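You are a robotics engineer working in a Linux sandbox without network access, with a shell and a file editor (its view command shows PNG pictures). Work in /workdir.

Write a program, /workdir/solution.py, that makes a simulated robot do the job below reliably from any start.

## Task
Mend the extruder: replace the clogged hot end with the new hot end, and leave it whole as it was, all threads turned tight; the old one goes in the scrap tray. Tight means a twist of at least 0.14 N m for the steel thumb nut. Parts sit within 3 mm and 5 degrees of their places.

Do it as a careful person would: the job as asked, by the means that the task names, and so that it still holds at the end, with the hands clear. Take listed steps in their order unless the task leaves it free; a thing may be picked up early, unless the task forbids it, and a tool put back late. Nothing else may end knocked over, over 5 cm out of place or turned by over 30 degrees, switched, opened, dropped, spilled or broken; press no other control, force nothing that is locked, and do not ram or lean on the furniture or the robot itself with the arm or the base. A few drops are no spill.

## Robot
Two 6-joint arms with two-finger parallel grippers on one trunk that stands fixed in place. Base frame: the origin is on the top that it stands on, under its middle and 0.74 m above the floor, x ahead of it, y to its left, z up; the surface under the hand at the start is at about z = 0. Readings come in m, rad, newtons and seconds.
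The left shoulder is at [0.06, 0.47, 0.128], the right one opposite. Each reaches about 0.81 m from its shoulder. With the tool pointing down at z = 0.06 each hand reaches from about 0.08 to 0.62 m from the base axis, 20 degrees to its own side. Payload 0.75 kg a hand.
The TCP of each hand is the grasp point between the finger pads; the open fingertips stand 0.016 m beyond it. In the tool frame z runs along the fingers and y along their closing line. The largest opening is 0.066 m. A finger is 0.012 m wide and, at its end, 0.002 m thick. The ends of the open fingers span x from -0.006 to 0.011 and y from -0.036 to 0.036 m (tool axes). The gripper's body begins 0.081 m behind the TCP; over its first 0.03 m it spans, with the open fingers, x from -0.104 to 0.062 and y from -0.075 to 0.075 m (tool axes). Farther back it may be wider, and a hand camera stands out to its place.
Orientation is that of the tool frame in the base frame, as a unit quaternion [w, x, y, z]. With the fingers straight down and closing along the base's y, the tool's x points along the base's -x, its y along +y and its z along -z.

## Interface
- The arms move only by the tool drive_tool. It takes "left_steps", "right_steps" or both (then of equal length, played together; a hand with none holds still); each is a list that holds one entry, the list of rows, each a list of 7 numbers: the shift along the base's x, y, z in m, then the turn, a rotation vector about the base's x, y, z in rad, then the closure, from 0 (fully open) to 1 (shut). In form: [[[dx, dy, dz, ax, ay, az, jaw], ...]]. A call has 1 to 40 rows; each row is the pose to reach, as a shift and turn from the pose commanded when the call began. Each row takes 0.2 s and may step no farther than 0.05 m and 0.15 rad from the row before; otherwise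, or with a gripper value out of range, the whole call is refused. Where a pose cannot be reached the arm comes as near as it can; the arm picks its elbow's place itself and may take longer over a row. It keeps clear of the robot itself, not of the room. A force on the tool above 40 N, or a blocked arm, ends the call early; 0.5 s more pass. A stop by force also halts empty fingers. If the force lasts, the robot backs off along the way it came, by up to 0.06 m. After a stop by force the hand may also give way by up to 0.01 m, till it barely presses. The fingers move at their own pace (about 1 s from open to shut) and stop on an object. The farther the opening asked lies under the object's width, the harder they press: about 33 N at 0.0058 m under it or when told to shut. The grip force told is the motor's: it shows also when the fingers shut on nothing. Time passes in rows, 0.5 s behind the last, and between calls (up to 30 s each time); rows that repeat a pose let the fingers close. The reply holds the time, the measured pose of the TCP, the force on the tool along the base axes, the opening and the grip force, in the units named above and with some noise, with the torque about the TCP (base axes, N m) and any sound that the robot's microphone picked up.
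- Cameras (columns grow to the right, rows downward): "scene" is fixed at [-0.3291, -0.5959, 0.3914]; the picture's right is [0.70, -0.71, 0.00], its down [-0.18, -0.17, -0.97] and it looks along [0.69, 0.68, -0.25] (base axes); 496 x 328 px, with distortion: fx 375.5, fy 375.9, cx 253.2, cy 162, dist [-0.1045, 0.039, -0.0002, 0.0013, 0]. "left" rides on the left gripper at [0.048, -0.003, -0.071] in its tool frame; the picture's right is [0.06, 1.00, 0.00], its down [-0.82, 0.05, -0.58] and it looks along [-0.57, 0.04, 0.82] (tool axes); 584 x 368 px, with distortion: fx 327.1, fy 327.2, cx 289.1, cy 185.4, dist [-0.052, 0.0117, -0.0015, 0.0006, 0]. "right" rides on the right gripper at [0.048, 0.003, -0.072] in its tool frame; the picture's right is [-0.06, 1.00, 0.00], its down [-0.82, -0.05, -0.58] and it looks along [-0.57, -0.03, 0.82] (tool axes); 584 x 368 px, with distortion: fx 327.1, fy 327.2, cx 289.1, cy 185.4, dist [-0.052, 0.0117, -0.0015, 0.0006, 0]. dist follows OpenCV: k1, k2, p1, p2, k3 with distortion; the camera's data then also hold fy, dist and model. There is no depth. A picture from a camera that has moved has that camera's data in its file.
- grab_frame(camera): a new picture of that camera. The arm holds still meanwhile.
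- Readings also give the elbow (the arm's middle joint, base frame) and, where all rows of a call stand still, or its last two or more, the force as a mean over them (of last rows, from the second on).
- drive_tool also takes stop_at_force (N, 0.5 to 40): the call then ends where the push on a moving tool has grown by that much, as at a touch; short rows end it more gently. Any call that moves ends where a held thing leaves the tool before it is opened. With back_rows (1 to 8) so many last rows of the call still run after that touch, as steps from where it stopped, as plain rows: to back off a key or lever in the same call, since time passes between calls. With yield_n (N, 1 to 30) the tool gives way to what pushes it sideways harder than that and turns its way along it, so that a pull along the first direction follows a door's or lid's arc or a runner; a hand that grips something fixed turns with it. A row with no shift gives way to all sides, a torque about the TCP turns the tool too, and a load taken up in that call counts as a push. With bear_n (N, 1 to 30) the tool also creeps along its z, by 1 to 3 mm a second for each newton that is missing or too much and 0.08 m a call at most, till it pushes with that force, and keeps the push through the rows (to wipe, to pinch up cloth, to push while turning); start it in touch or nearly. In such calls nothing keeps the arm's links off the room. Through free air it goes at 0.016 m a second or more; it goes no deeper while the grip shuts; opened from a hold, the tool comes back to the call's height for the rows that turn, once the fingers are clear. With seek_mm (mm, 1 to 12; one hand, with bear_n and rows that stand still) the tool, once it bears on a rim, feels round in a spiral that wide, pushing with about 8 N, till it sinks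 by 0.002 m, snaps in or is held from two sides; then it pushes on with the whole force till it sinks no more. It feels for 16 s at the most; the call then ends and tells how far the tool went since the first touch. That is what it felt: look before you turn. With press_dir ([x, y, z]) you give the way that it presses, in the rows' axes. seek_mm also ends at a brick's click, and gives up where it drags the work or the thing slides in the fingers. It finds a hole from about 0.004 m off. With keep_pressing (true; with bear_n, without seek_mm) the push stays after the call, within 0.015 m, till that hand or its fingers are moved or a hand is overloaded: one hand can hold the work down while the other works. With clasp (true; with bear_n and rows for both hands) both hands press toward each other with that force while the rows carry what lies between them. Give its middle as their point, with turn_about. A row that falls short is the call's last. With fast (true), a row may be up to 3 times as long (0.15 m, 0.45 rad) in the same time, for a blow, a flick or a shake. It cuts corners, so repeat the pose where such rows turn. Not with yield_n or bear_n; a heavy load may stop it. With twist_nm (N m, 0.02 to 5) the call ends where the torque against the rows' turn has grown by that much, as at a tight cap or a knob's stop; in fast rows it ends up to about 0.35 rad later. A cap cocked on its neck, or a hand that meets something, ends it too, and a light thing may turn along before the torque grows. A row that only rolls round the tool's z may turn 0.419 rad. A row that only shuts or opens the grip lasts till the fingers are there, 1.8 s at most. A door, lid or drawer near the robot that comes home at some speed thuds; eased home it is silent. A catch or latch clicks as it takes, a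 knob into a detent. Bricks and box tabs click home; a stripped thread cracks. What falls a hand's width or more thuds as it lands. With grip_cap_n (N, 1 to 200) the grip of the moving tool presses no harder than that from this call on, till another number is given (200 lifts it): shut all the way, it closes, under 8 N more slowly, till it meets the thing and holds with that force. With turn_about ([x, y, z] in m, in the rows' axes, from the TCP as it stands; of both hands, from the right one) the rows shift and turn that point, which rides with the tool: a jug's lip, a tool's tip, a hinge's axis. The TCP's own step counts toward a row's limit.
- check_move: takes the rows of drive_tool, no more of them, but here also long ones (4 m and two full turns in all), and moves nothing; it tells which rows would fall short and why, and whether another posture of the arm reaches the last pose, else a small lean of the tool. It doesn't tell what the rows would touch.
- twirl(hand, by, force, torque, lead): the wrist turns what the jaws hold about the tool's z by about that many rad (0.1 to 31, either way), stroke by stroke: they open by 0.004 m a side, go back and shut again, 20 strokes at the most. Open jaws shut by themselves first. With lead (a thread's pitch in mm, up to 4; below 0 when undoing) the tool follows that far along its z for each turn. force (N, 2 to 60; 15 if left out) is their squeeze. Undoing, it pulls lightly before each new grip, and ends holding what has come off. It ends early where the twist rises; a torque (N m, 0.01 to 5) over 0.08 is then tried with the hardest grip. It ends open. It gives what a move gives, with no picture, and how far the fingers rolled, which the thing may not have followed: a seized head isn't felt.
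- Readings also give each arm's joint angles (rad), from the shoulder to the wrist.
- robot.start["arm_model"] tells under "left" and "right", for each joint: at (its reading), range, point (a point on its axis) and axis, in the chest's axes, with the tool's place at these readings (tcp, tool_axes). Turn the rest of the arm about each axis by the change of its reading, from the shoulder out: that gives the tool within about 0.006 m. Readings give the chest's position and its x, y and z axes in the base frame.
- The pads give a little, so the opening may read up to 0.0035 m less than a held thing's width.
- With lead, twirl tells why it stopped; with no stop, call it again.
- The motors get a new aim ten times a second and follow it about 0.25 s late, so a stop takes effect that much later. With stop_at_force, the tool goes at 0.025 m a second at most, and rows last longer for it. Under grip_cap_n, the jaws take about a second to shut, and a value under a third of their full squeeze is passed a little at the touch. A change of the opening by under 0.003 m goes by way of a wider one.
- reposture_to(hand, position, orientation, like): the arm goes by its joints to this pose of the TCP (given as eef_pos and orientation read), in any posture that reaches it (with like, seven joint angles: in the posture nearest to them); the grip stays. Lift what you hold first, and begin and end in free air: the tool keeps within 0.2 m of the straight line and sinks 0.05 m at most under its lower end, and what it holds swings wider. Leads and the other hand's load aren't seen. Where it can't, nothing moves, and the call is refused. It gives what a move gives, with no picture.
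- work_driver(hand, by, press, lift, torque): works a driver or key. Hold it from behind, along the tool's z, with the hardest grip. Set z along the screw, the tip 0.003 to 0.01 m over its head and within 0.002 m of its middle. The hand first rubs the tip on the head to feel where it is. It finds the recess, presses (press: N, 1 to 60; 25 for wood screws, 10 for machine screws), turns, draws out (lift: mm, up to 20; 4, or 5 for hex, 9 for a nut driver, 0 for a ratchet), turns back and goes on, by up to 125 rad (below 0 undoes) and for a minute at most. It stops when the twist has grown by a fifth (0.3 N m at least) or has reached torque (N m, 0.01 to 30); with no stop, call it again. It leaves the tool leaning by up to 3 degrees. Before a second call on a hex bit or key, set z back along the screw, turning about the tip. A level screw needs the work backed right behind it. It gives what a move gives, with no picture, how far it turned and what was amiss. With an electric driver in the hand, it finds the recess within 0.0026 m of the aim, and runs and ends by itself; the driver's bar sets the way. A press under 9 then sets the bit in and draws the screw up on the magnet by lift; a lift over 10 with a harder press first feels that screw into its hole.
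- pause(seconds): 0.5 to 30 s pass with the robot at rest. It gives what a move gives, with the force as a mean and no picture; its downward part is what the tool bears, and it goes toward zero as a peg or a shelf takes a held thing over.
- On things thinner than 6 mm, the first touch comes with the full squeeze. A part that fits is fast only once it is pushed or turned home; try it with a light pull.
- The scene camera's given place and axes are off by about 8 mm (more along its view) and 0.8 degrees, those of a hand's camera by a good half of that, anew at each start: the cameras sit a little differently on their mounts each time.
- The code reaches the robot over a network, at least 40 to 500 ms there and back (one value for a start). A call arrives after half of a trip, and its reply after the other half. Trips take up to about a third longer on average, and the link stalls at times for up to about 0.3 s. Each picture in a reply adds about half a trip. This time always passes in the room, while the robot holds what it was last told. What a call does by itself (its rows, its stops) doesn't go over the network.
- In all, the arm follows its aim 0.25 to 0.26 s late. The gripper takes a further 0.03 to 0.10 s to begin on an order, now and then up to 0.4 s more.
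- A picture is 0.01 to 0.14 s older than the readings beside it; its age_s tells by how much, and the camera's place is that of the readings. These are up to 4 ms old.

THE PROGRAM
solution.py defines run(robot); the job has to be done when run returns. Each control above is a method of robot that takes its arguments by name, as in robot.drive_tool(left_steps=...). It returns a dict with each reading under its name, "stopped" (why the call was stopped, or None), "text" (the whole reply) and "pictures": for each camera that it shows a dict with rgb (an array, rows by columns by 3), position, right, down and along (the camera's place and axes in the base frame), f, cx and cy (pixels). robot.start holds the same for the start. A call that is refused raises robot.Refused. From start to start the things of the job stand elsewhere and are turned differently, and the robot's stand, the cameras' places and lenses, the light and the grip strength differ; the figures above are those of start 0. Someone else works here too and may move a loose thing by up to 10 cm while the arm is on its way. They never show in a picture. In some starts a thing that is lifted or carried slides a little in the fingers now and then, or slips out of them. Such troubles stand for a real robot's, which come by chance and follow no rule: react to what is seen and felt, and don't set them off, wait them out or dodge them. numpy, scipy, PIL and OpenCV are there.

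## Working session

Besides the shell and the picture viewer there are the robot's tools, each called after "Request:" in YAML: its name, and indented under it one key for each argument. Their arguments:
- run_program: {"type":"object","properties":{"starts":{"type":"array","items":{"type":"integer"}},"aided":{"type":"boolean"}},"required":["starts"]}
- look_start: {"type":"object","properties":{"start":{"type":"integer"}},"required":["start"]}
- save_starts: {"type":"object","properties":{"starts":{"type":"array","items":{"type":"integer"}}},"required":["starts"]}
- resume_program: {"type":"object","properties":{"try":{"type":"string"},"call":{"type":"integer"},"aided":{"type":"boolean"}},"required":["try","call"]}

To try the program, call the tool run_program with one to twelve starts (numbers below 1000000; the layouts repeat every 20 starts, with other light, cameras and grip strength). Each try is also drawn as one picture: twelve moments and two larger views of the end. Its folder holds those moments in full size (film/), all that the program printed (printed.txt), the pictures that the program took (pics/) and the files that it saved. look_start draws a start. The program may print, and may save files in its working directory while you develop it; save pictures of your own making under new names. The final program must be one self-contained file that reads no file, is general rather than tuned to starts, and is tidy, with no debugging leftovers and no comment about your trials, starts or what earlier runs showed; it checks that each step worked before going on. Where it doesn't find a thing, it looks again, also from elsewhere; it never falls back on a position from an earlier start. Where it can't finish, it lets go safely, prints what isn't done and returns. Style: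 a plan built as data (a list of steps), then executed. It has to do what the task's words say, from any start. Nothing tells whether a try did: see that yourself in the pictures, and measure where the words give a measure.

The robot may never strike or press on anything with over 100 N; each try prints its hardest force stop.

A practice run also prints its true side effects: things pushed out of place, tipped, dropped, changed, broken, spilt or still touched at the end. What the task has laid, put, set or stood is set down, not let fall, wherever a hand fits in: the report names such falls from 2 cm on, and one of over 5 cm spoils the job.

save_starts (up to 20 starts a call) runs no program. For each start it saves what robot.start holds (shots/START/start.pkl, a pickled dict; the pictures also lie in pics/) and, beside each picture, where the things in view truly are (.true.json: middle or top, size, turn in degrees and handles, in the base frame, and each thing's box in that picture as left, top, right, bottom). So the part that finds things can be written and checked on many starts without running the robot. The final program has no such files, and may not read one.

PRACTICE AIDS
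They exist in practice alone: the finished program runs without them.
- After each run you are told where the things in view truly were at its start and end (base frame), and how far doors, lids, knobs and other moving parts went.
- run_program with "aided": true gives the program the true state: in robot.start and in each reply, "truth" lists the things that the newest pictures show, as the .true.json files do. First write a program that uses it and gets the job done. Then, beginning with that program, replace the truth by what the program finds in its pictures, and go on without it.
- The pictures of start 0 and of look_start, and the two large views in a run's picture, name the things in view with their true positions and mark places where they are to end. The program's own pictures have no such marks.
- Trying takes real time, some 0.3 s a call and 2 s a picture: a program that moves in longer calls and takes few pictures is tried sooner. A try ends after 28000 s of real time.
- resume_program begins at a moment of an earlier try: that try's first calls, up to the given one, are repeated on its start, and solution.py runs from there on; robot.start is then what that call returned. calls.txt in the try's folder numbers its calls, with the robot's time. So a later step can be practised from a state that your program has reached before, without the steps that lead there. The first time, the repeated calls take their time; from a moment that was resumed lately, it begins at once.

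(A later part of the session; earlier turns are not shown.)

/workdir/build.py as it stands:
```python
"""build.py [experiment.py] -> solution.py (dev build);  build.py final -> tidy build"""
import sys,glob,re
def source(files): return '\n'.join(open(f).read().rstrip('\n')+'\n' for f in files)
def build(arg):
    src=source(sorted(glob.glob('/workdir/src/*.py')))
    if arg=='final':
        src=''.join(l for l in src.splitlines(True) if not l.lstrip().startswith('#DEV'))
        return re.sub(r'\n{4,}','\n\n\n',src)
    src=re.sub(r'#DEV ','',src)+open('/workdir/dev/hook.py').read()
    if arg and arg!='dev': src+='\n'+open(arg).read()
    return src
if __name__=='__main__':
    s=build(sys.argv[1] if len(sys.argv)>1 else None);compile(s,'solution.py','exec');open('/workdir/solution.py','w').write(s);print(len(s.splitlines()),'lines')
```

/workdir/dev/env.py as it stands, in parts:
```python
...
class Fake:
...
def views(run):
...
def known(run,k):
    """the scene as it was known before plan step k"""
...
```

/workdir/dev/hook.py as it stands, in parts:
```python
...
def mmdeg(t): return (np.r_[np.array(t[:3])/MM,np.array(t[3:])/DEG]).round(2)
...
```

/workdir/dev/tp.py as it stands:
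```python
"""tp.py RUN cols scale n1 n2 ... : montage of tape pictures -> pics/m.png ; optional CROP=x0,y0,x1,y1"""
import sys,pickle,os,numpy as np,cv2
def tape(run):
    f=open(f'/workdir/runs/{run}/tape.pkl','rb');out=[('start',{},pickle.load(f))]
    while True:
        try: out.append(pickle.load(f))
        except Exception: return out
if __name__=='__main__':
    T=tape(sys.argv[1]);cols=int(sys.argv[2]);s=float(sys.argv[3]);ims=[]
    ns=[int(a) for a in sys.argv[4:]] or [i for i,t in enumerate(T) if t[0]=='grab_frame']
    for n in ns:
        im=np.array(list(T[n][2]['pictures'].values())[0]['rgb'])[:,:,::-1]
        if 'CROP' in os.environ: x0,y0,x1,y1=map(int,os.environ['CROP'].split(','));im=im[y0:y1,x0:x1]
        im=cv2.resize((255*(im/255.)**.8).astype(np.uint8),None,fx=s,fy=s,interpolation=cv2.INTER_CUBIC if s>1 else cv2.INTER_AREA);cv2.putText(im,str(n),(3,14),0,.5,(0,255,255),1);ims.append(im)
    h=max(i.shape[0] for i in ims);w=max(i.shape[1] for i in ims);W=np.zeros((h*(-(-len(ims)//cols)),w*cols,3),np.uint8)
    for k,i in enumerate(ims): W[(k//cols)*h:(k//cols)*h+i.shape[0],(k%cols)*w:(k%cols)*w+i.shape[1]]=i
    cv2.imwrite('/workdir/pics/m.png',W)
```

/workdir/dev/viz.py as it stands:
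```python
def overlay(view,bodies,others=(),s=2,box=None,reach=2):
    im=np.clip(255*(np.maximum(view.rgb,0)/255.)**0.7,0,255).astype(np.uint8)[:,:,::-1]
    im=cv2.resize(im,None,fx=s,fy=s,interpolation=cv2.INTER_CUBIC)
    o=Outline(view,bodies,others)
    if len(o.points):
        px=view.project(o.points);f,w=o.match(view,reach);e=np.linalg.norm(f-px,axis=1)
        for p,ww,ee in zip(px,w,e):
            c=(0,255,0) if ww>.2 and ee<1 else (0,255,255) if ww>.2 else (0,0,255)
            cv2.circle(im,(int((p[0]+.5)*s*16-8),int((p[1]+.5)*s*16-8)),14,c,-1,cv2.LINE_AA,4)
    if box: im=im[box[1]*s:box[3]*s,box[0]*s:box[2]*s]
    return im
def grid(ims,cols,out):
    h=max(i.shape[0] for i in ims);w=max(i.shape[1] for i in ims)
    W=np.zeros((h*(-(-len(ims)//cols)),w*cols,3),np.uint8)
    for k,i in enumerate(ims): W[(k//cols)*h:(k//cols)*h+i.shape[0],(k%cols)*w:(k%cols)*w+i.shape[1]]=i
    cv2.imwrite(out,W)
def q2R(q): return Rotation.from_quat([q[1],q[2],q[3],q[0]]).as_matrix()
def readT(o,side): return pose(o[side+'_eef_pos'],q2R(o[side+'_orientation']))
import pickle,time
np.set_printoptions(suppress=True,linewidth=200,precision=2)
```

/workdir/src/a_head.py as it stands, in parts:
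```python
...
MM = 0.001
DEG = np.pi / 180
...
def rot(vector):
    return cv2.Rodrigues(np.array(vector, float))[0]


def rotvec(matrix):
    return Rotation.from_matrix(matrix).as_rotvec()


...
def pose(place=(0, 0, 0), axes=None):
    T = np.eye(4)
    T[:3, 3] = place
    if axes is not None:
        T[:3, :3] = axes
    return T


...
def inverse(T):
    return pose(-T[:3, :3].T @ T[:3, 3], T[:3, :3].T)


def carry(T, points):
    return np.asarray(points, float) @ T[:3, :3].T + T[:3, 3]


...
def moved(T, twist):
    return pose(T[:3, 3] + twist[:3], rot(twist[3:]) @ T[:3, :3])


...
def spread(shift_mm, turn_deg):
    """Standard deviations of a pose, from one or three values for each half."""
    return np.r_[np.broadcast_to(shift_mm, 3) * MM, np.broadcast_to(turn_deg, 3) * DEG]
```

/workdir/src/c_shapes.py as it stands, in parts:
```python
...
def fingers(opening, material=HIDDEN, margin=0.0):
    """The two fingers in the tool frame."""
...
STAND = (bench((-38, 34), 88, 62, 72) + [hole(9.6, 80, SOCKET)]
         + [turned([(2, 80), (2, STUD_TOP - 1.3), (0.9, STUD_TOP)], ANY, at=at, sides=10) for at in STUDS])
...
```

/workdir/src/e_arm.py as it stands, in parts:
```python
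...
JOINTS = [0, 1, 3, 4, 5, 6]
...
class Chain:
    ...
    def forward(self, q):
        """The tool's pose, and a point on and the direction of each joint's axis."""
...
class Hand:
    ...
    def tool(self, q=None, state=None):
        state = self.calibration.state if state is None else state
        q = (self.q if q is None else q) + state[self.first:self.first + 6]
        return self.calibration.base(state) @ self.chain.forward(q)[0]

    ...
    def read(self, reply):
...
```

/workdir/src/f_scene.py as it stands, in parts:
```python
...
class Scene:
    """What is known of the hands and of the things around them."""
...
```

```bash
cd /workdir; cp solution.py dev/sol_018.py; grep -h "=====\|TROUBLE" runs/018_start4/log.txt | tail -12 | tr '\n' '|'; echo; grep "^enter\|^lowered\|off seat\|tightened" runs/018_start4/log.txt | cut -c1-90 | awk 'NR<=14 || NR>26'; echo; grep "^enter\|^lowered\|tightened" runs/018_start10/log.txt | cut -c1-90
```

```text
===== take off the motor unit 209|===== take off the clamp plate 244|===== lay the clogged hot end in the scrap tray 275|===== put in the new hot end 325|TROUBLE put_on no hand can get at the new hot end|===== put on the clamp plate 539|TROUBLE put_on the clamp plate doesn't find its seat|TROUBLE put_on the clamp plate doesn't find its seat|===== put on the motor unit 843|===== screw on the right nut 969|===== screw on the left nut 1089|===== take the hands away 1241|
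off seat new hot end [-103.77   12.35  -66.11   25.73   50.68   -0.  ]
off seat new hot end [-120.29   57.35  -64.98  -49.03   28.73    0.  ]
enter new hot end (0, 0) [ 0.45 -1.   51.36  0.85  0.31 -0.  ]
lowered (0, 0) [ 1.94 -0.5   0.56 -0.63 -0.7   0.  ]
off seat new hot end [ 0.09 -0.93 -0.47  0.01 -0.65  0.  ]
off seat clamp plate [-259.35  154.87  -80.3    -0.13   -0.15  -29.64]
enter clamp plate (0, 0) [ 0.12 -0.35 28.17  0.19  0.17  0.06]
enter clamp plate (0, 0) [ 0.37 -0.49 28.28  0.11 -0.04  0.05]
enter clamp plate (1.3, 0) [ 1.7  -1.29 28.24  0.2  -0.12  0.11]
enter clamp plate (-1.3, 0) [-1.06 -0.03 28.26  0.07  0.11  0.01]
enter clamp plate (0, 1.3) [ 0.01  0.72 28.26 -0.03 -0.09  0.  ]
enter clamp plate (0, -1.3) [-0.13 -1.   28.26  0.49 -0.01  0.33]
enter clamp plate (1.8, 1.8) [ 2.01  1.48 28.18  0.27 -0.29 -0.1 ]
enter clamp plate (-1.8, -1.8) [-1.42 -2.27 28.24  0.12  0.02  0.05]
enter clamp plate (-1.8, 1.8) [-1.7   1.86 28.07  0.41 -0.15  0.01]
off seat clamp plate [-1.74 -0.28 56.75 -0.49 -0.23 -0.06]
enter clamp plate (0, 0) [ 0.21 -0.34 28.13 -0.06  0.3  -0.06]
enter clamp plate (0, 0) [ 0.22  0.13 28.27  0.07 -0.01  0.14]
enter clamp plate (1.3, 0) [ 1.72  0.23 28.21  0.03 -0.14 -0.13]
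enter clamp plate (-1.3, 0) [-0.83 -1.09 28.19  0.33  0.    0.14]
enter clamp plate (0, 1.3) [-0.38  1.39 28.23  0.64  0.38 -0.06]
enter clamp plate (0, -1.3) [ 0.33 -1.4  28.29  0.28  0.   -0.12]
enter clamp plate (1.8, 1.8) [ 3.3   1.01 18.75  0.75  0.3   0.1 ]
lowered (0, 0) [ 3.4   0.07  2.11 -1.21 -0.5  -0.01]
off seat clamp plate [-0.66 -0.35  0.26  0.06  0.36 -0.1 ]
off seat motor unit [160.3  279.46 -91.25   0.08  -0.07  30.02]
enter motor unit (0, 0) [ 0.02 -0.08 14.2   0.45  0.12 -0.14]
enter motor unit (0, 0) [-0.03 -0.34 14.26  0.79 -0.19 -0.28]
enter motor unit (1.3, 0) [ 1.37 -0.39 13.98  0.3   0.33  0.04]
enter motor unit (-1.3, 0) [-0.01 -1.46 13.85  0.38  0.04  0.16]
enter motor unit (0, 1.3) [ 0.2   1.43 14.05  0.2   0.36  0.01]
enter motor unit (0, -1.3) [ 0.79 -2.31 14.02  0.72  0.02  0.01]
enter motor unit (1.8, 1.8) [1.51 1.93 9.39 1.1  0.56 0.01]
lowered (0, 0) [ 1.63  0.5   0.56 -0.73 -0.47  0.25]
off seat motor unit [-0.6  -0.31  0.22  0.28 -0.13  0.31]
enter right nut (0, 0) [ 0.92 -0.66  4.52 -0.92  0.54  0.  ]
tightened right nut 0.202 3
off seat right nut [ 0.15 -0.1   0.49  0.01  0.43 -0.  ]
enter left nut (0, 0) [ 0.01 -0.62  7.31  1.08  0.41 -0.  ]
enter left nut (0, 0) [ 0.36  0.62  7.61  0.82  0.39 -0.  ]
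enter left nut (1.3, 0) [ 1.25  0.1   7.38  0.63  0.69 -0.  ]
enter left nut (-1.3, 0) [-1.17  0.24  7.55  0.75  0.26 -0.  ]
enter left nut (0, 1.3) [-0.15  1.38  7.48  0.76  0.27 -0.  ]
enter left nut (0, -1.3) [ 0.55 -1.12  7.35  0.62  0.18 -0.  ]
enter left nut (1.8, 1.8) [ 1.61  2.11  4.37  0.95  0.62 -0.  ]
tightened left nut 0.294 1
off seat left nut [ 0.15  0.12 -0.47  0.06  0.07 -0.  ]

enter new hot end (0, 0) [ 0.21  1.17 49.49 -1.2   0.08  0.  ]
lowered (0, 0) [ 1.21 -0.16  0.92  0.77 -0.68  0.  ]
enter clamp plate (0, 0) [ 1.    0.22 18.93  0.9   0.59  0.14]
lowered (0, 0) [ 0.76 -0.05 -0.37 -0.72 -0.37 -0.08]
enter motor unit (0, 0) [ 0.78 -0.66  9.44  0.99  0.17  0.04]
lowered (0, 0) [ 1.43 -0.92 -0.01 -0.84 -0.51  0.22]
enter right nut (0, 0) [ 0.11 -0.45  6.72 -0.9   0.38  0.  ]
enter right nut (0, 0) [-0.26 -1.55  4.08 -1.15  0.49  0.  ]
tightened right nut 0.157 3
tightened right nut 0.189 3
enter left nut (0, 0) [-0.45  0.16  7.67  0.55  0.53 -0.  ]
enter left nut (0, 0) [ 0.21  0.92  7.6   0.96  0.34 -0.  ]
enter left nut (1.3, 0) [ 1.7   0.63  4.37  0.88  0.85 -0.  ]
tightened left nut 0.261 1
```

```bash
cd /workdir && awk '/===== put on the clamp/,/^enter/' runs/018_start4/log.txt | grep -v "creep\|settle\| drive" | cut -c1-170; awk '/===== put on the motor/,/^enter/' runs/018_start4/log.txt | grep -v "creep\|settle\| drive" | cut -c1-170 | tail -8;  awk '/===== screw on the left/,/^enter/' runs/018_start4/log.txt | grep -v "creep\|settle\| drive" | cut -c1-170 | tail -8; grep "^fingers left" runs/018_start4/log.txt | head -20
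```

```text
===== put on the clamp plate 539
off seat clamp plate [-259.35  154.87  -80.3    -0.13   -0.15  -29.64]
best grip clamp plate -5.43 left [-263.25  153.1    18.7   155.43   90.4     0.02] 2
travel left [-263.33  153.23   63.7 ] (15, np.float64(0.119))
 #541 pic left
match clamp plate 541 [ 1.91 -2.76  1.84 -0.55 -0.54  0.14] sd [0.1  0.19 0.2  0.74 0.95 0.1 ] share 0.76 199 alike 0.73
 #557 pic left
match clamp plate 557 [ 2.3  -0.3   0.1   0.29  0.08 -0.06] sd [0.12 0.04 0.09 0.62 0.17 0.08] share 0.49 149 alike 0.60
match clamp plate 557 [ 2.29 -0.3   0.1   0.19  7.04 -0.05] sd [0.12 0.04 0.09 0.64 0.17 0.08] share 0.49 149 alike 0.59
match clamp plate 557 [ 2.3  -0.29  0.11  0.37 -6.89 -0.09] sd [0.13 0.04 0.09 0.62 0.17 0.09] share 0.49 148 alike 0.59
in hand clamp plate [ 2.13 -0.25 -0.92  0.18 -0.51 -0.01]
travel left [ -2.52  -4.79 143.53] (30, np.float64(0.193))
 #559 pic left
stand left [0. 0. 0. 0. 0. 0.] sd [4.01 3.3  3.89 1.18 1.06 1.15] 0.0 0
match clamp plate 559 [ 0.04  0.02  0.08  0.31  0.01 -0.11] sd [0.12 0.03 0.09 0.39 0.11 0.07] share 0.71 217 alike 0.77
match clamp plate 559 [ 0.05  0.02  0.08  0.32  7.   -0.09] sd [0.12 0.03 0.09 0.38 0.1  0.07] share 0.71 217 alike 0.77
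match clamp plate 559 [ 0.03  0.02  0.08  0.29 -6.98 -0.13] sd [0.12 0.03 0.09 0.38 0.1  0.07] share 0.71 217 alike 0.77
in hand clamp plate [ 2.17 -0.25 -0.84  0.49 -0.5  -0.12]
 #563 pic left
stand left [0. 0. 0. 0. 0. 0.] sd [4.06 3.36 3.98 1.19 1.07 1.15] 0.0 0
match clamp plate 563 [ 0.01  0.   -0.    0.04 -0.   -0.01] sd [0.12 0.03 0.1  0.43 0.11 0.07] share 0.67 204 alike 0.76
match clamp plate 563 [ 0.01  0.   -0.01  0.06  6.99  0.  ] sd [0.12 0.03 0.1  0.43 0.11 0.07] share 0.67 204 alike 0.76
match clamp plate 563 [ 0.    0.   -0.    0.02 -6.99 -0.01] sd [0.12 0.03 0.1  0.43 0.11 0.07] share 0.67 205 alike 0.76
in hand clamp plate [ 2.17 -0.25 -0.85  0.52 -0.5  -0.13]
enter clamp plate (0, 0) [ 0.12 -0.35 28.17  0.19  0.17  0.06]
in hand motor unit [ 2.35 -0.27  0.23  0.13 -0.19 -0.27]
 #866 pic left
stand left [ 0.12  0.26  0.1  -0.03  0.28  0.13] sd [0.09 0.41 0.27 0.52 0.28 0.12] 0.81 168
match motor unit 866 [ 0.   -0.    0.01  0.    0.01  0.01] sd [0.05 0.05 0.09 0.07 0.12 0.07] share 0.65 282 alike 0.82
match motor unit 866 [ 0.   -0.    0.    0.    7.    0.01] sd [0.05 0.05 0.09 0.07 0.12 0.07] share 0.65 282 alike 0.82
match motor unit 866 [ 0.   -0.    0.01  0.   -6.98  0.01] sd [0.05 0.05 0.09 0.07 0.12 0.07] share 0.65 282 alike 0.82
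in hand motor unit [ 2.36 -0.27  0.24  0.13 -0.18 -0.27]
enter motor unit (0, 0) [ 0.02 -0.08 14.2   0.45  0.12 -0.14]
in hand left nut [-0.33 -0.18 -0.07 -0.22 -0.25  0.09]
 #1114 pic left
stand left [-0.04  0.   -0.11  0.16  0.   -0.07] sd [0.4  3.28 0.55 0.65 0.98 0.25] 0.91 127
match left nut 1114 [ 0.   -0.01 -0.01  0.06 -0.06  0.02] sd [0.9  0.22 1.18 1.44 1.99 1.91] share 0.76 60 alike 0.86
match left nut 1114 [-0.97  0.01  1.05  0.08  3.97  0.07] sd [0.75 0.24 0.98 1.53 1.8  1.92] share 0.79 63 alike 0.86
match left nut 1114 [ 0.88 -0.03 -1.12 -0.04 -4.89  0.13] sd [0.9  0.23 1.22 1.43 1.88 1.9 ] share 0.77 62 alike 0.86
in hand left nut [-0.33 -0.19 -0.08 -0.17 -0.31  0.1 ]
enter left nut (0, 0) [ 0.01 -0.62  7.31  1.08  0.41 -0.  ]
fingers left [-1.56 -2.54 -0.88 -0.23  0.01  0.18] 0.95 330
fingers left [-0.   -0.02 -0.01 -0.03  0.01  0.04] 0.97 339
fingers left [-0.    0.02  0.04 -0.02  0.02  0.01] 0.98 342
fingers left [-0.03  0.02  0.02  0.03  0.1  -0.01] 0.9 313
fingers left [-0.08  0.04  0.05  0.07  0.15  0.01] 0.96 333
fingers left [-0.03  0.08  0.01  0.1   0.1  -0.02] 0.99 345
fingers left [-0.09  0.    0.05 -0.04  0.15 -0.01] 0.99 342
fingers left [-0.08 -0.08 -0.03 -0.11  0.06 -0.08] 0.97 338
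fingers left [ 0.02 -0.17 -0.01 -0.18 -0.05  0.  ] 0.99 343
fingers left [-0.19  0.05 -0.01  0.01  0.13 -0.07] 0.97 338
fingers left [-0.11 -0.15 -0.02 -0.15  0.05 -0.01] 0.9 313
```

```bash
cd /workdir && OMP_NUM_THREADS=1 python - <<'EOF'
exec(open('/workdir/dev/env.py').read())
get,ns=views('018_start4');sc=known('018_start4',10);ims=[]
for n,name,off,gi in ((541,'clamp plate',None,0),(563,'clamp plate',[2.17,-.25,-.85,.52,-.5,-.13],0),(866,'motor unit',[2.36,-.27,.24,.13,-.18,-.27],0),(1114,'left nut',[-0.33,-0.19,-0.08,-0.17,-0.31,0.1],0)):
    v=get(n);p=sc.parts[name]
    if off is None: ims.append(overlay(v,[(p.solids,p.pose)],[(fingers(v.opening,margin=1.5),v.tool)],s=1));continue
    best=None
    for g in p.grips:
        P=v.tool@moved(inverse(g.pose),np.r_[np.array(off[:3])*MM,np.array(off[3:])*DEG])
        if best is None or P[0,0]>best[0,0]: best=P
    b=[(p.solids,best),(STAND,np.eye(4))]+[(q.solids,q.seat) for q in ([sc.parts['new hot end']]+([sc.parts['clamp plate']] if n>600 else [])+([sc.parts['motor unit']] if n>1000 else []))]
    ims.append(overlay(v,b,[(fingers(v.opening,margin=1.5),v.tool)],s=1))
grid([cv2.resize(i,None,fx=1.3,fy=1.3) for i in ims],2,'pics/m.png')
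EOF
```

```text
(no output)
```

View /workdir/pics/m.png

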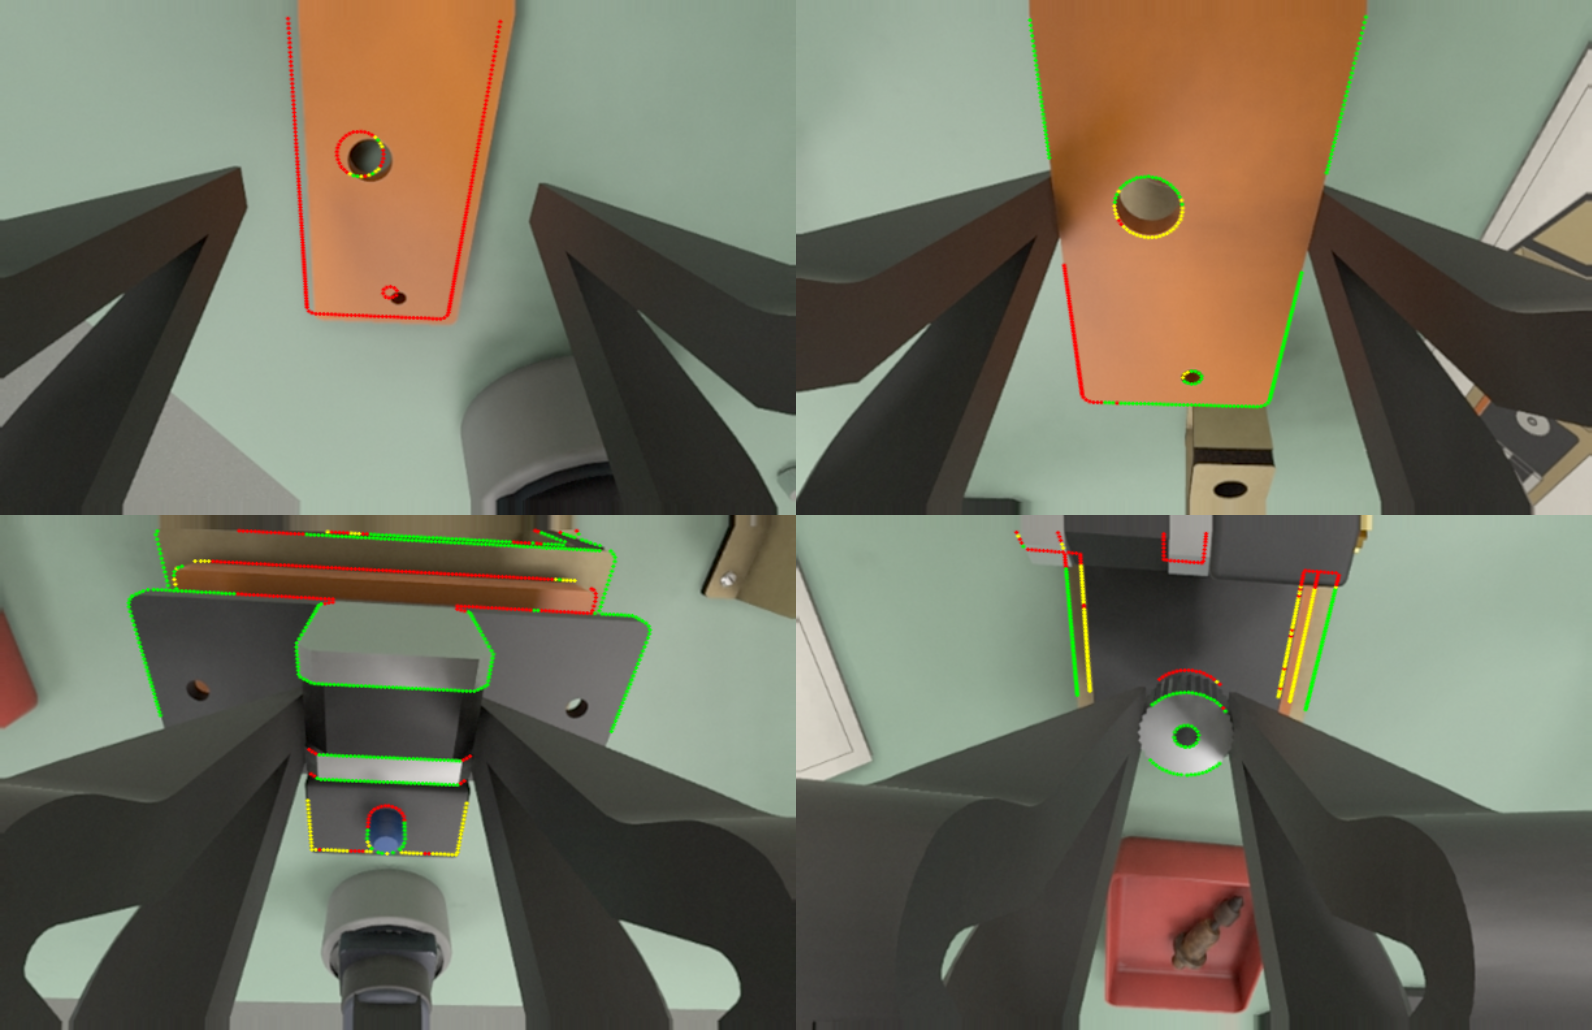

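```bash
cd /workdir && grep -B1 "^stand left" runs/018_start4/log.txt | grep -v "^--" | paste - - | sed 's/pic left//; s/stand left//; s/  */ /g' | grep -v " 0.0 0$" | awk 'NR<=3 || (NR>=10 && NR<=32) || /#(9[0-9][0-9]|1[0-9][0-9][0-9])/' | cut -c1-130
```

```text
 knob [-0.01 -0. 0.14] 7.9 0.0 [ 2.55 -0.11 0.82 -0.32 -0.91 0.08] 0.78 432	 [ 0.62 -2.37 0.81 -0.33 -0.91 0.08] sd [0.15 0.1 0.35
fingers left [-0. -0.02 -0.01 -0.03 0.01 0.04] 0.97 339	 [ 0.08 0.12 0.1 -0.02 -0.07 0.05] sd [0.09 0.08 0.23 0.13 0.13 0.08] 0.81
fingers left [-0. 0.02 0.04 -0.02 0.02 0.01] 0.98 342	 [ 0.52 -0.83 0.63 -0.02 -0.33 0.13] sd [0.12 0.1 0.24 0.16 0.16 0.1 ] 0.83 
fingers left [-0.19 0.05 -0.01 0.01 0.13 -0.07] 0.97 338	 [ 1.58 -0.99 1.57 -0.11 -0.47 0.2 ] sd [0.13 0.17 0.21 0.16 0.17 0.15] 0
fingers left [-0.11 -0.15 -0.02 -0.15 0.05 -0.01] 0.9 313	 [-0.29 0.59 -0.47 0.04 0.03 -0.03] sd [0.05 0.07 0.14 0.1 0.1 0.05] 0.7
 #152 	 [-3.16 -1.78 0.24 -0.23 0.11 -0.02] sd [0.52 0.42 0.69 0.73 0.97 0.38] 0.93 94
 #212 	 [ 1.61 -0.99 -0.18 -0.17 0.21 0.24] sd [0.11 0.31 0.4 0.48 0.33 0.16] 0.7 142
 #246 	 [ 2.22 0.7 0.8 0.05 -0.01 -0.16] sd [0.19 0.59 0.21 0.34 0.54 0.09] 0.96 193
 #277 	 [-5.43 0.63 -0.49 0.27 0.03 0.05] sd [0.73 2.6 3.59 1.11 0.81 0.67] 0.98 79
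 #279 	 [-1.4 -0.86 0.14 0.01 -0.5 0.05] sd [0.06 0.13 0.1 0.13 0.1 0.09] 0.93 408
 #323 	 [ 3.48 0.13 -0.34 -0.08 -0.33 0.33] sd [0.43 1.53 0.8 0.56 0.42 0.4 ] 0.83 151
 #325 	 [-1.18 -0.05 0.35 0.26 -0.02 0.04] sd [0.62 1.35 1.49 0.86 0.64 0.59] 0.96 104
 #447 	 [ 3.35 0.66 2.11 -0.09 -0.69 0.26] sd [0.48 0.45 0.54 0.25 0.34 0.11] 0.82 230
 #451 	 [-0.43 0.15 0.13 -0.01 -0.29 0.1 ] sd [0.44 0.4 0.48 0.24 0.32 0.11] 0.83 239
 #455 	 [-0.32 0.11 -0.12 -0.07 -0.24 0.04] sd [0.44 0.41 0.5 0.24 0.31 0.11] 0.85 247
 #505 	 [-2.01 1.19 -1.69 0.17 0.06 -0.04] sd [0.62 0.93 2.39 1.21 1.01 0.61] 1.0 33
 #510 	 [-1.92 1.1 -1.87 0.13 0.12 0.02] sd [0.51 0.42 1.98 1.22 0.34 0.31] 1.0 62
 #539 	 [-0.53 -0.18 0.2 0.02 -0.19 0.14] sd [0.06 0.16 0.11 0.13 0.1 0.09] 0.97 402
 #843 	 [ 3.74 -1.84 2.4 -0.5 -0.04 -0.06] sd [0.2 0.36 0.21 0.34 0.57 0.09] 0.86 202
 #863 	 [-2.61 -0.08 -0.56 0.07 0.53 0.18] sd [0.12 0.43 0.31 0.55 0.34 0.14] 0.76 149
 #866 	 [ 0.12 0.26 0.1 -0.03 0.28 0.13] sd [0.09 0.41 0.27 0.52 0.28 0.12] 0.81 168
 #880 	 [ 0.05 -0.12 0.34 -0.13 0.2 0.04] sd [0.08 0.4 0.27 0.5 0.23 0.09] 0.86 215
 #894 	 [ 0.18 -0.17 -0.12 -0.13 0.18 0.03] sd [0.08 0.46 0.28 0.59 0.25 0.09] 0.91 233
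 #908 	 [-0.12 0.48 0.05 0.02 0.06 -0.01] sd [0.08 0.41 0.26 0.5 0.24 0.1 ] 0.85 187
 #922 	 [ 0.01 -0.14 -0.04 -0. 0.09 0.05] sd [0.09 0.43 0.28 0.55 0.29 0.11] 0.8 183
 #936 	 [ 0.12 0.09 0.05 -0. -0.04 -0.02] sd [0.09 0.43 0.28 0.54 0.27 0.1 ] 0.85 186
 #949 	 [-0.09 0.14 0.07 -0.08 0.09 0. ] sd [0.07 0.47 0.26 0.59 0.22 0.08] 0.91 234
 #969 	 [-0.01 -0.13 -0.18 0.08 -0.05 -0.02] sd [0.26 0.29 0.44 0.4 0.34 0.22] 0.9 83
 #1112 	 [-0.93 0. -0.38 0.38 0.02 -0.14] sd [0.42 3.71 0.62 0.71 1.09 0.23] 0.91 133
 #1114 	 [-0.04 0. -0.11 0.16 0. -0.07] sd [0.4 3.28 0.55 0.65 0.98 0.25] 0.91 127
 #1120 	 [-0.2 0. -0.21 0.22 0.01 -0.04] sd [0.39 3.22 0.54 0.65 0.98 0.24] 0.9 130
 #1132 	 [-0.06 0. -0.3 0.27 0. -0.07] sd [0.39 3.25 0.51 0.61 0.99 0.21] 0.91 144
 #1144 	 [ 0. 0. -0.1 0.11 -0. 0.02] sd [0.39 3.26 0.52 0.63 1. 0.22] 0.9 138
 #1157 	 [-0.09 0. -0.11 0.17 0. -0.01] sd [0.39 3.28 0.51 0.61 1. 0.21] 0.9 140
 #1162 	 [ 0.03 0. -0.1 0.15 -0. -0.03] sd [0.4 3.17 0.54 0.65 0.98 0.24] 0.89 127
 #1172 	 [ 0.11 0. -0.09 0.21 -0.01 -0.04] sd [0.4 3.19 0.52 0.62 1. 0.23] 0.89 135
 #1241 	 [ 1.43 2.63 -0.16 0.22 -0.49 -0.03] sd [0.38 0.28 1.09 0.35 0.41 0.27] 0.87 72
```

```bash
cd /workdir && cat > dev/replay.py <<'EOF'
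"""replay.py SOLUTION RUN : replays a tape through that build; saves the stand sightings to runs/RUN/sights.pkl"""
import sys,pickle,os,numpy as np
sys.path.insert(0,'/workdir/dev')
from tp import tape
class Stop(Exception): pass
class Player:
    class Refused(Exception): pass
    def __init__(s,T,upto=None): s.T=T;s.start=T[0][2];s.k=0;s.upto=upto or len(T)-1
    def __getattr__(s,name):
        def call(**kw):
            s.k+=1
            if s.k>s.upto: raise Stop()
            assert s.T[s.k][0]==name,(s.k,name)
            return s.T[s.k][2]
        return call
def load(sol):
    G={'__name__':'sol'};exec(compile(open(sol).read(),sol,'exec'),G);return G
if __name__=='__main__':
    sol,run=sys.argv[1:3];G=load('/workdir/'+sol);T=tape(run);os.makedirs('/tmp/rp'+run,exist_ok=True);os.chdir('/tmp/rp'+run)
    out=[];S=G['Scene'];C=G['Calibration'];cur={}
    for kind in ('sight_stand','sight_fingers'):
        def wrapk(kind,old):
            def f(self,view,*a):
                cur.update(kind=kind,view=view,eye=view.pose,tool=view.tool);return old(self,view,*a)
            return f
        setattr(S,kind,wrapk(kind,getattr(S,kind)))
    oldl=C.learn
    def learn(self,motion,fit,floor):
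        v=cur['view'];h=v.hand
        out.append(dict(kind=cur['kind'],n=v.n,side=h.side,q=v.q,eye=cur['eye'],tool=cur['tool'],twist=fit.twist,centre=fit.centre,cov=fit.covariance,count=fit.count,share=fit.share,load=h.load and h.load.name,state=self.state.copy(),aim=h.aim+h.sag))
        oldl(self,motion,fit,floor)
    C.learn=learn
    try: G['run'](Player(T))
    except Stop: pass
    pickle.dump(out,open(f'/workdir/runs/{run}/sights.pkl','wb'));print(len(out))
EOF
export OMP_NUM_THREADS=1; time (python dev/replay.py dev/sol_018.py 018_start4 2>&1 | tail -3 & python dev/replay.py dev/sol_018.py 018_start10 2>&1 | tail -3; python dev/replay.py dev/sol_018.py 018_start12 2>&1 | tail -1; wait)
```

```text
trouble 645 put_on_nut the right nut is not tight
The extruder is mended.
68
51
trouble 766 put_on the clamp plate doesn't find its seat
The extruder is mended.
80
real	4m3.903s
user	7m45.384s
sys	0m4.024s
```

```bash
cd /workdir && cat > dev/model.py <<'EOF'
exec(open('/workdir/dev/env.py').read())
from scipy.optimize import least_squares
def torques(ch,q,load=0.):
    T,P,A=ch.forward(q);ms=[(1,0.8,P[1]+.85*(P[2]-P[1])),(2,0.8,P[2]+.35*(P[4]-P[2])),(3,.32,P[2]+.84*(P[4]-P[2])),(4,.41,carry(T,[0,0,-.153])),(5,.7,carry(T,[-.012,0,-.09])),(5,load,T[:3,3])]
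    t=np.zeros(6)
    for j in range(6):
        for k,m,c in ms:
            if k>=j: t[j]+=A[j]@np.cross(c-P[j],[0,0,-9.81*m])
    return t
MASS={'motor unit':.25,'clamp plate':.08}
GROUPS=dict(off=(6,3*DEG),mount=(6,spread(4.5,.45)),base=(3,np.array([.05,.05,.1])),tilt=(3,np.array([.003,.02,.02])),grav=(6,.03),lash=(6,.01),glash=(6,.01),gain=(6,.02),geo=(6,.003),sin=(12,.02))
def data(run,side):
    T=tape(run);sc=Scene(Fake(T[0][2]));h=sc.hands[side=='left'];D=[d for d in pickle.load(open(f'/workdir/runs/{run}/sights.pkl','rb')) if d['side']==side]
    dirs={};last=h.chain.start.copy();s=np.zeros(6)
    for n,t in enumerate(T):
        if side+'_joint angles' in t[2]:
            q=np.array(t[2][side+'_joint angles'])[JOINTS]*h.chain.signs;d=q-last;s=np.clip(s+d/0.01,-1,1);last=q
        dirs[n]=s.copy()
    for d in D: d['tau']=torques(h.chain,d['q'],MASS.get(d['load'],0));d['dir']=dirs[d['n']];d['L']=np.linalg.inv(np.linalg.cholesky(d['cov']+np.diag((spread(.15,.08) if d['kind']=='sight_stand' else spread(.3,.2))**2)))
    return h,D
def solve(h,D,groups,verbose=False):
    sd=np.hstack([np.broadcast_to(GROUPS[g][1],GROUPS[g][0]) for g in groups]);cut=np.cumsum([GROUPS[g][0] for g in groups])[:-1];b0=D[-1]['state'][24:];pts=h.chain.points.copy()
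    def raw(x):
        p={g:np.zeros(GROUPS[g][0]) for g in GROUPS};p.update(zip(groups,np.split(x*sd,cut)));out=[]
        mount=moved(h.given_mount,p['mount']);b=b0+p['base'];B=pose([b[0],b[1],p['tilt'][0]],rot([0,0,b[2]])@rot([*p['tilt'][1:],0]))
        h.chain.points=pts.copy();h.chain.points[2]+=p['geo'][:3];h.chain.points[4]+=p['geo'][3:]
        for d in D:
            if d['kind']=='sight_stand':
                q=d['q']+p['off']+p['grav']*d['tau']+p['lash']*d['dir']+p['glash']*np.tanh(d['tau']/.05)+p['gain']*(d['q']-h.chain.start)+p['sin'][:6]*np.sin(d['q'])+p['sin'][6:]*np.cos(d['q'])
                M=d['eye']@inverse(B@h.chain.forward(q)[0]@mount)
            else: M=d['eye']@inverse(mount)@inverse(d['tool'])
            out.append(np.r_[carry(M,d['centre'])-d['centre'],rotvec(M[:3,:3])]-d['twist'])
        h.chain.points=pts
        return out
    r=least_squares(lambda x:np.r_[np.hstack([d['L']@e for d,e in zip(D,raw(x))]),x],np.zeros(len(sd)),loss='soft_l1',f_scale=2)
    E=raw(r.x);chi=np.array([np.sum((d['L']@e)**2) for d,e in zip(D,E)]);st=np.array([d['kind']=='sight_stand' for d in D]);good=st&np.array([d['count']>180 for d in D])
    print('+'.join(groups[3:]).ljust(22),'n',st.sum(),'chi2 mean %.1f med %.1f'%(chi[st].mean(),np.median(chi[st])),'rms',mmdeg(np.sqrt((np.array(E)[good]**2).mean(0))))
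    if verbose:
        for g,v in zip(groups,np.split(r.x*sd,cut)): print('    ',g,(v/DEG if g not in('mount','base','tilt','geo') else v*1000))
    return E,chi
if __name__=='__main__':
    for run,side in [a.split(':') for a in sys.argv[1:]]:
        h,D=data(run,side);print(run,side)
        for extra in ([],['tilt'],['grav'],['lash'],['glash'],['gain'],['geo'],['sin']): solve(h,D,['off','mount','base']+extra)
EOF
export OMP_NUM_THREADS=1; time (python dev/model.py 018_start4:left > /tmp/a.txt & python dev/model.py 018_start10:right 018_start12:left > /tmp/b.txt; wait); cat /tmp/a.txt /tmp/b.txt
```

```text
018_start4 left
                       n 42 chi2 mean 3.3 med 2.0 rms [0.18 0.17 0.17 0.12 0.18 0.07]
tilt                   n 42 chi2 mean 2.7 med 1.6 rms [0.15 0.17 0.19 0.11 0.18 0.08]
grav                   n 42 chi2 mean 3.3 med 1.9 rms [0.17 0.16 0.18 0.12 0.18 0.07]
lash                   n 42 chi2 mean 3.3 med 1.9 rms [0.18 0.17 0.17 0.12 0.18 0.08]
glash                  n 42 chi2 mean 3.3 med 2.0 rms [0.18 0.17 0.17 0.12 0.18 0.07]
gain                   n 42 chi2 mean 3.2 med 1.6 rms [0.2  0.16 0.19 0.11 0.19 0.05]
geo                    n 42 chi2 mean 2.5 med 1.5 rms [0.12 0.16 0.17 0.14 0.16 0.05]
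sin                    n 42 chi2 mean 2.6 med 1.5 rms [0.16 0.16 0.15 0.11 0.19 0.05]
018_start10 right
                       n 20 chi2 mean 2.1 med 1.7 rms [0.17 0.15 0.26 0.09 0.09 0.04]
tilt                   n 20 chi2 mean 1.8 med 1.4 rms [0.16 0.14 0.27 0.06 0.06 0.05]
grav                   n 20 chi2 mean 2.1 med 1.5 rms [0.18 0.14 0.28 0.08 0.09 0.04]
lash                   n 20 chi2 mean 1.7 med 1.5 rms [0.14 0.12 0.24 0.09 0.09 0.04]
glash                  n 20 chi2 mean 2.1 med 1.5 rms [0.17 0.14 0.26 0.08 0.09 0.04]
gain                   n 20 chi2 mean 1.9 med 1.5 rms [0.18 0.12 0.27 0.07 0.09 0.04]
geo                    n 20 chi2 mean 1.7 med 1.5 rms [0.15 0.12 0.24 0.06 0.07 0.04]
sin                    n 20 chi2 mean 1.8 med 1.5 rms [0.18 0.12 0.25 0.07 0.09 0.04]
018_start12 left
                       n 22 chi2 mean 7.3 med 3.3 rms [0.28 0.18 0.22 0.21 0.21 0.12]
tilt                   n 22 chi2 mean 4.9 med 3.5 rms [0.25 0.16 0.24 0.17 0.12 0.12]
grav                   n 22 chi2 mean 7.3 med 2.9 rms [0.28 0.16 0.23 0.2  0.22 0.12]
lash                   n 22 chi2 mean 7.5 med 3.9 rms [0.28 0.18 0.22 0.22 0.21 0.13]
glash                  n 22 chi2 mean 7.3 med 3.3 rms [0.29 0.18 0.22 0.21 0.21 0.12]
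gain                   n 22 chi2 mean 6.6 med 3.4 rms [0.28 0.17 0.21 0.19 0.21 0.08]
geo                    n 22 chi2 mean 6.9 med 3.7 rms [0.28 0.16 0.25 0.18 0.22 0.11]
sin                    n 22 chi2 mean 5.8 med 2.1 rms [0.24 0.17 0.12 0.19 0.21 0.08]
real	0m40.750s
user	1m10.807s
sys	0m0.591s
```

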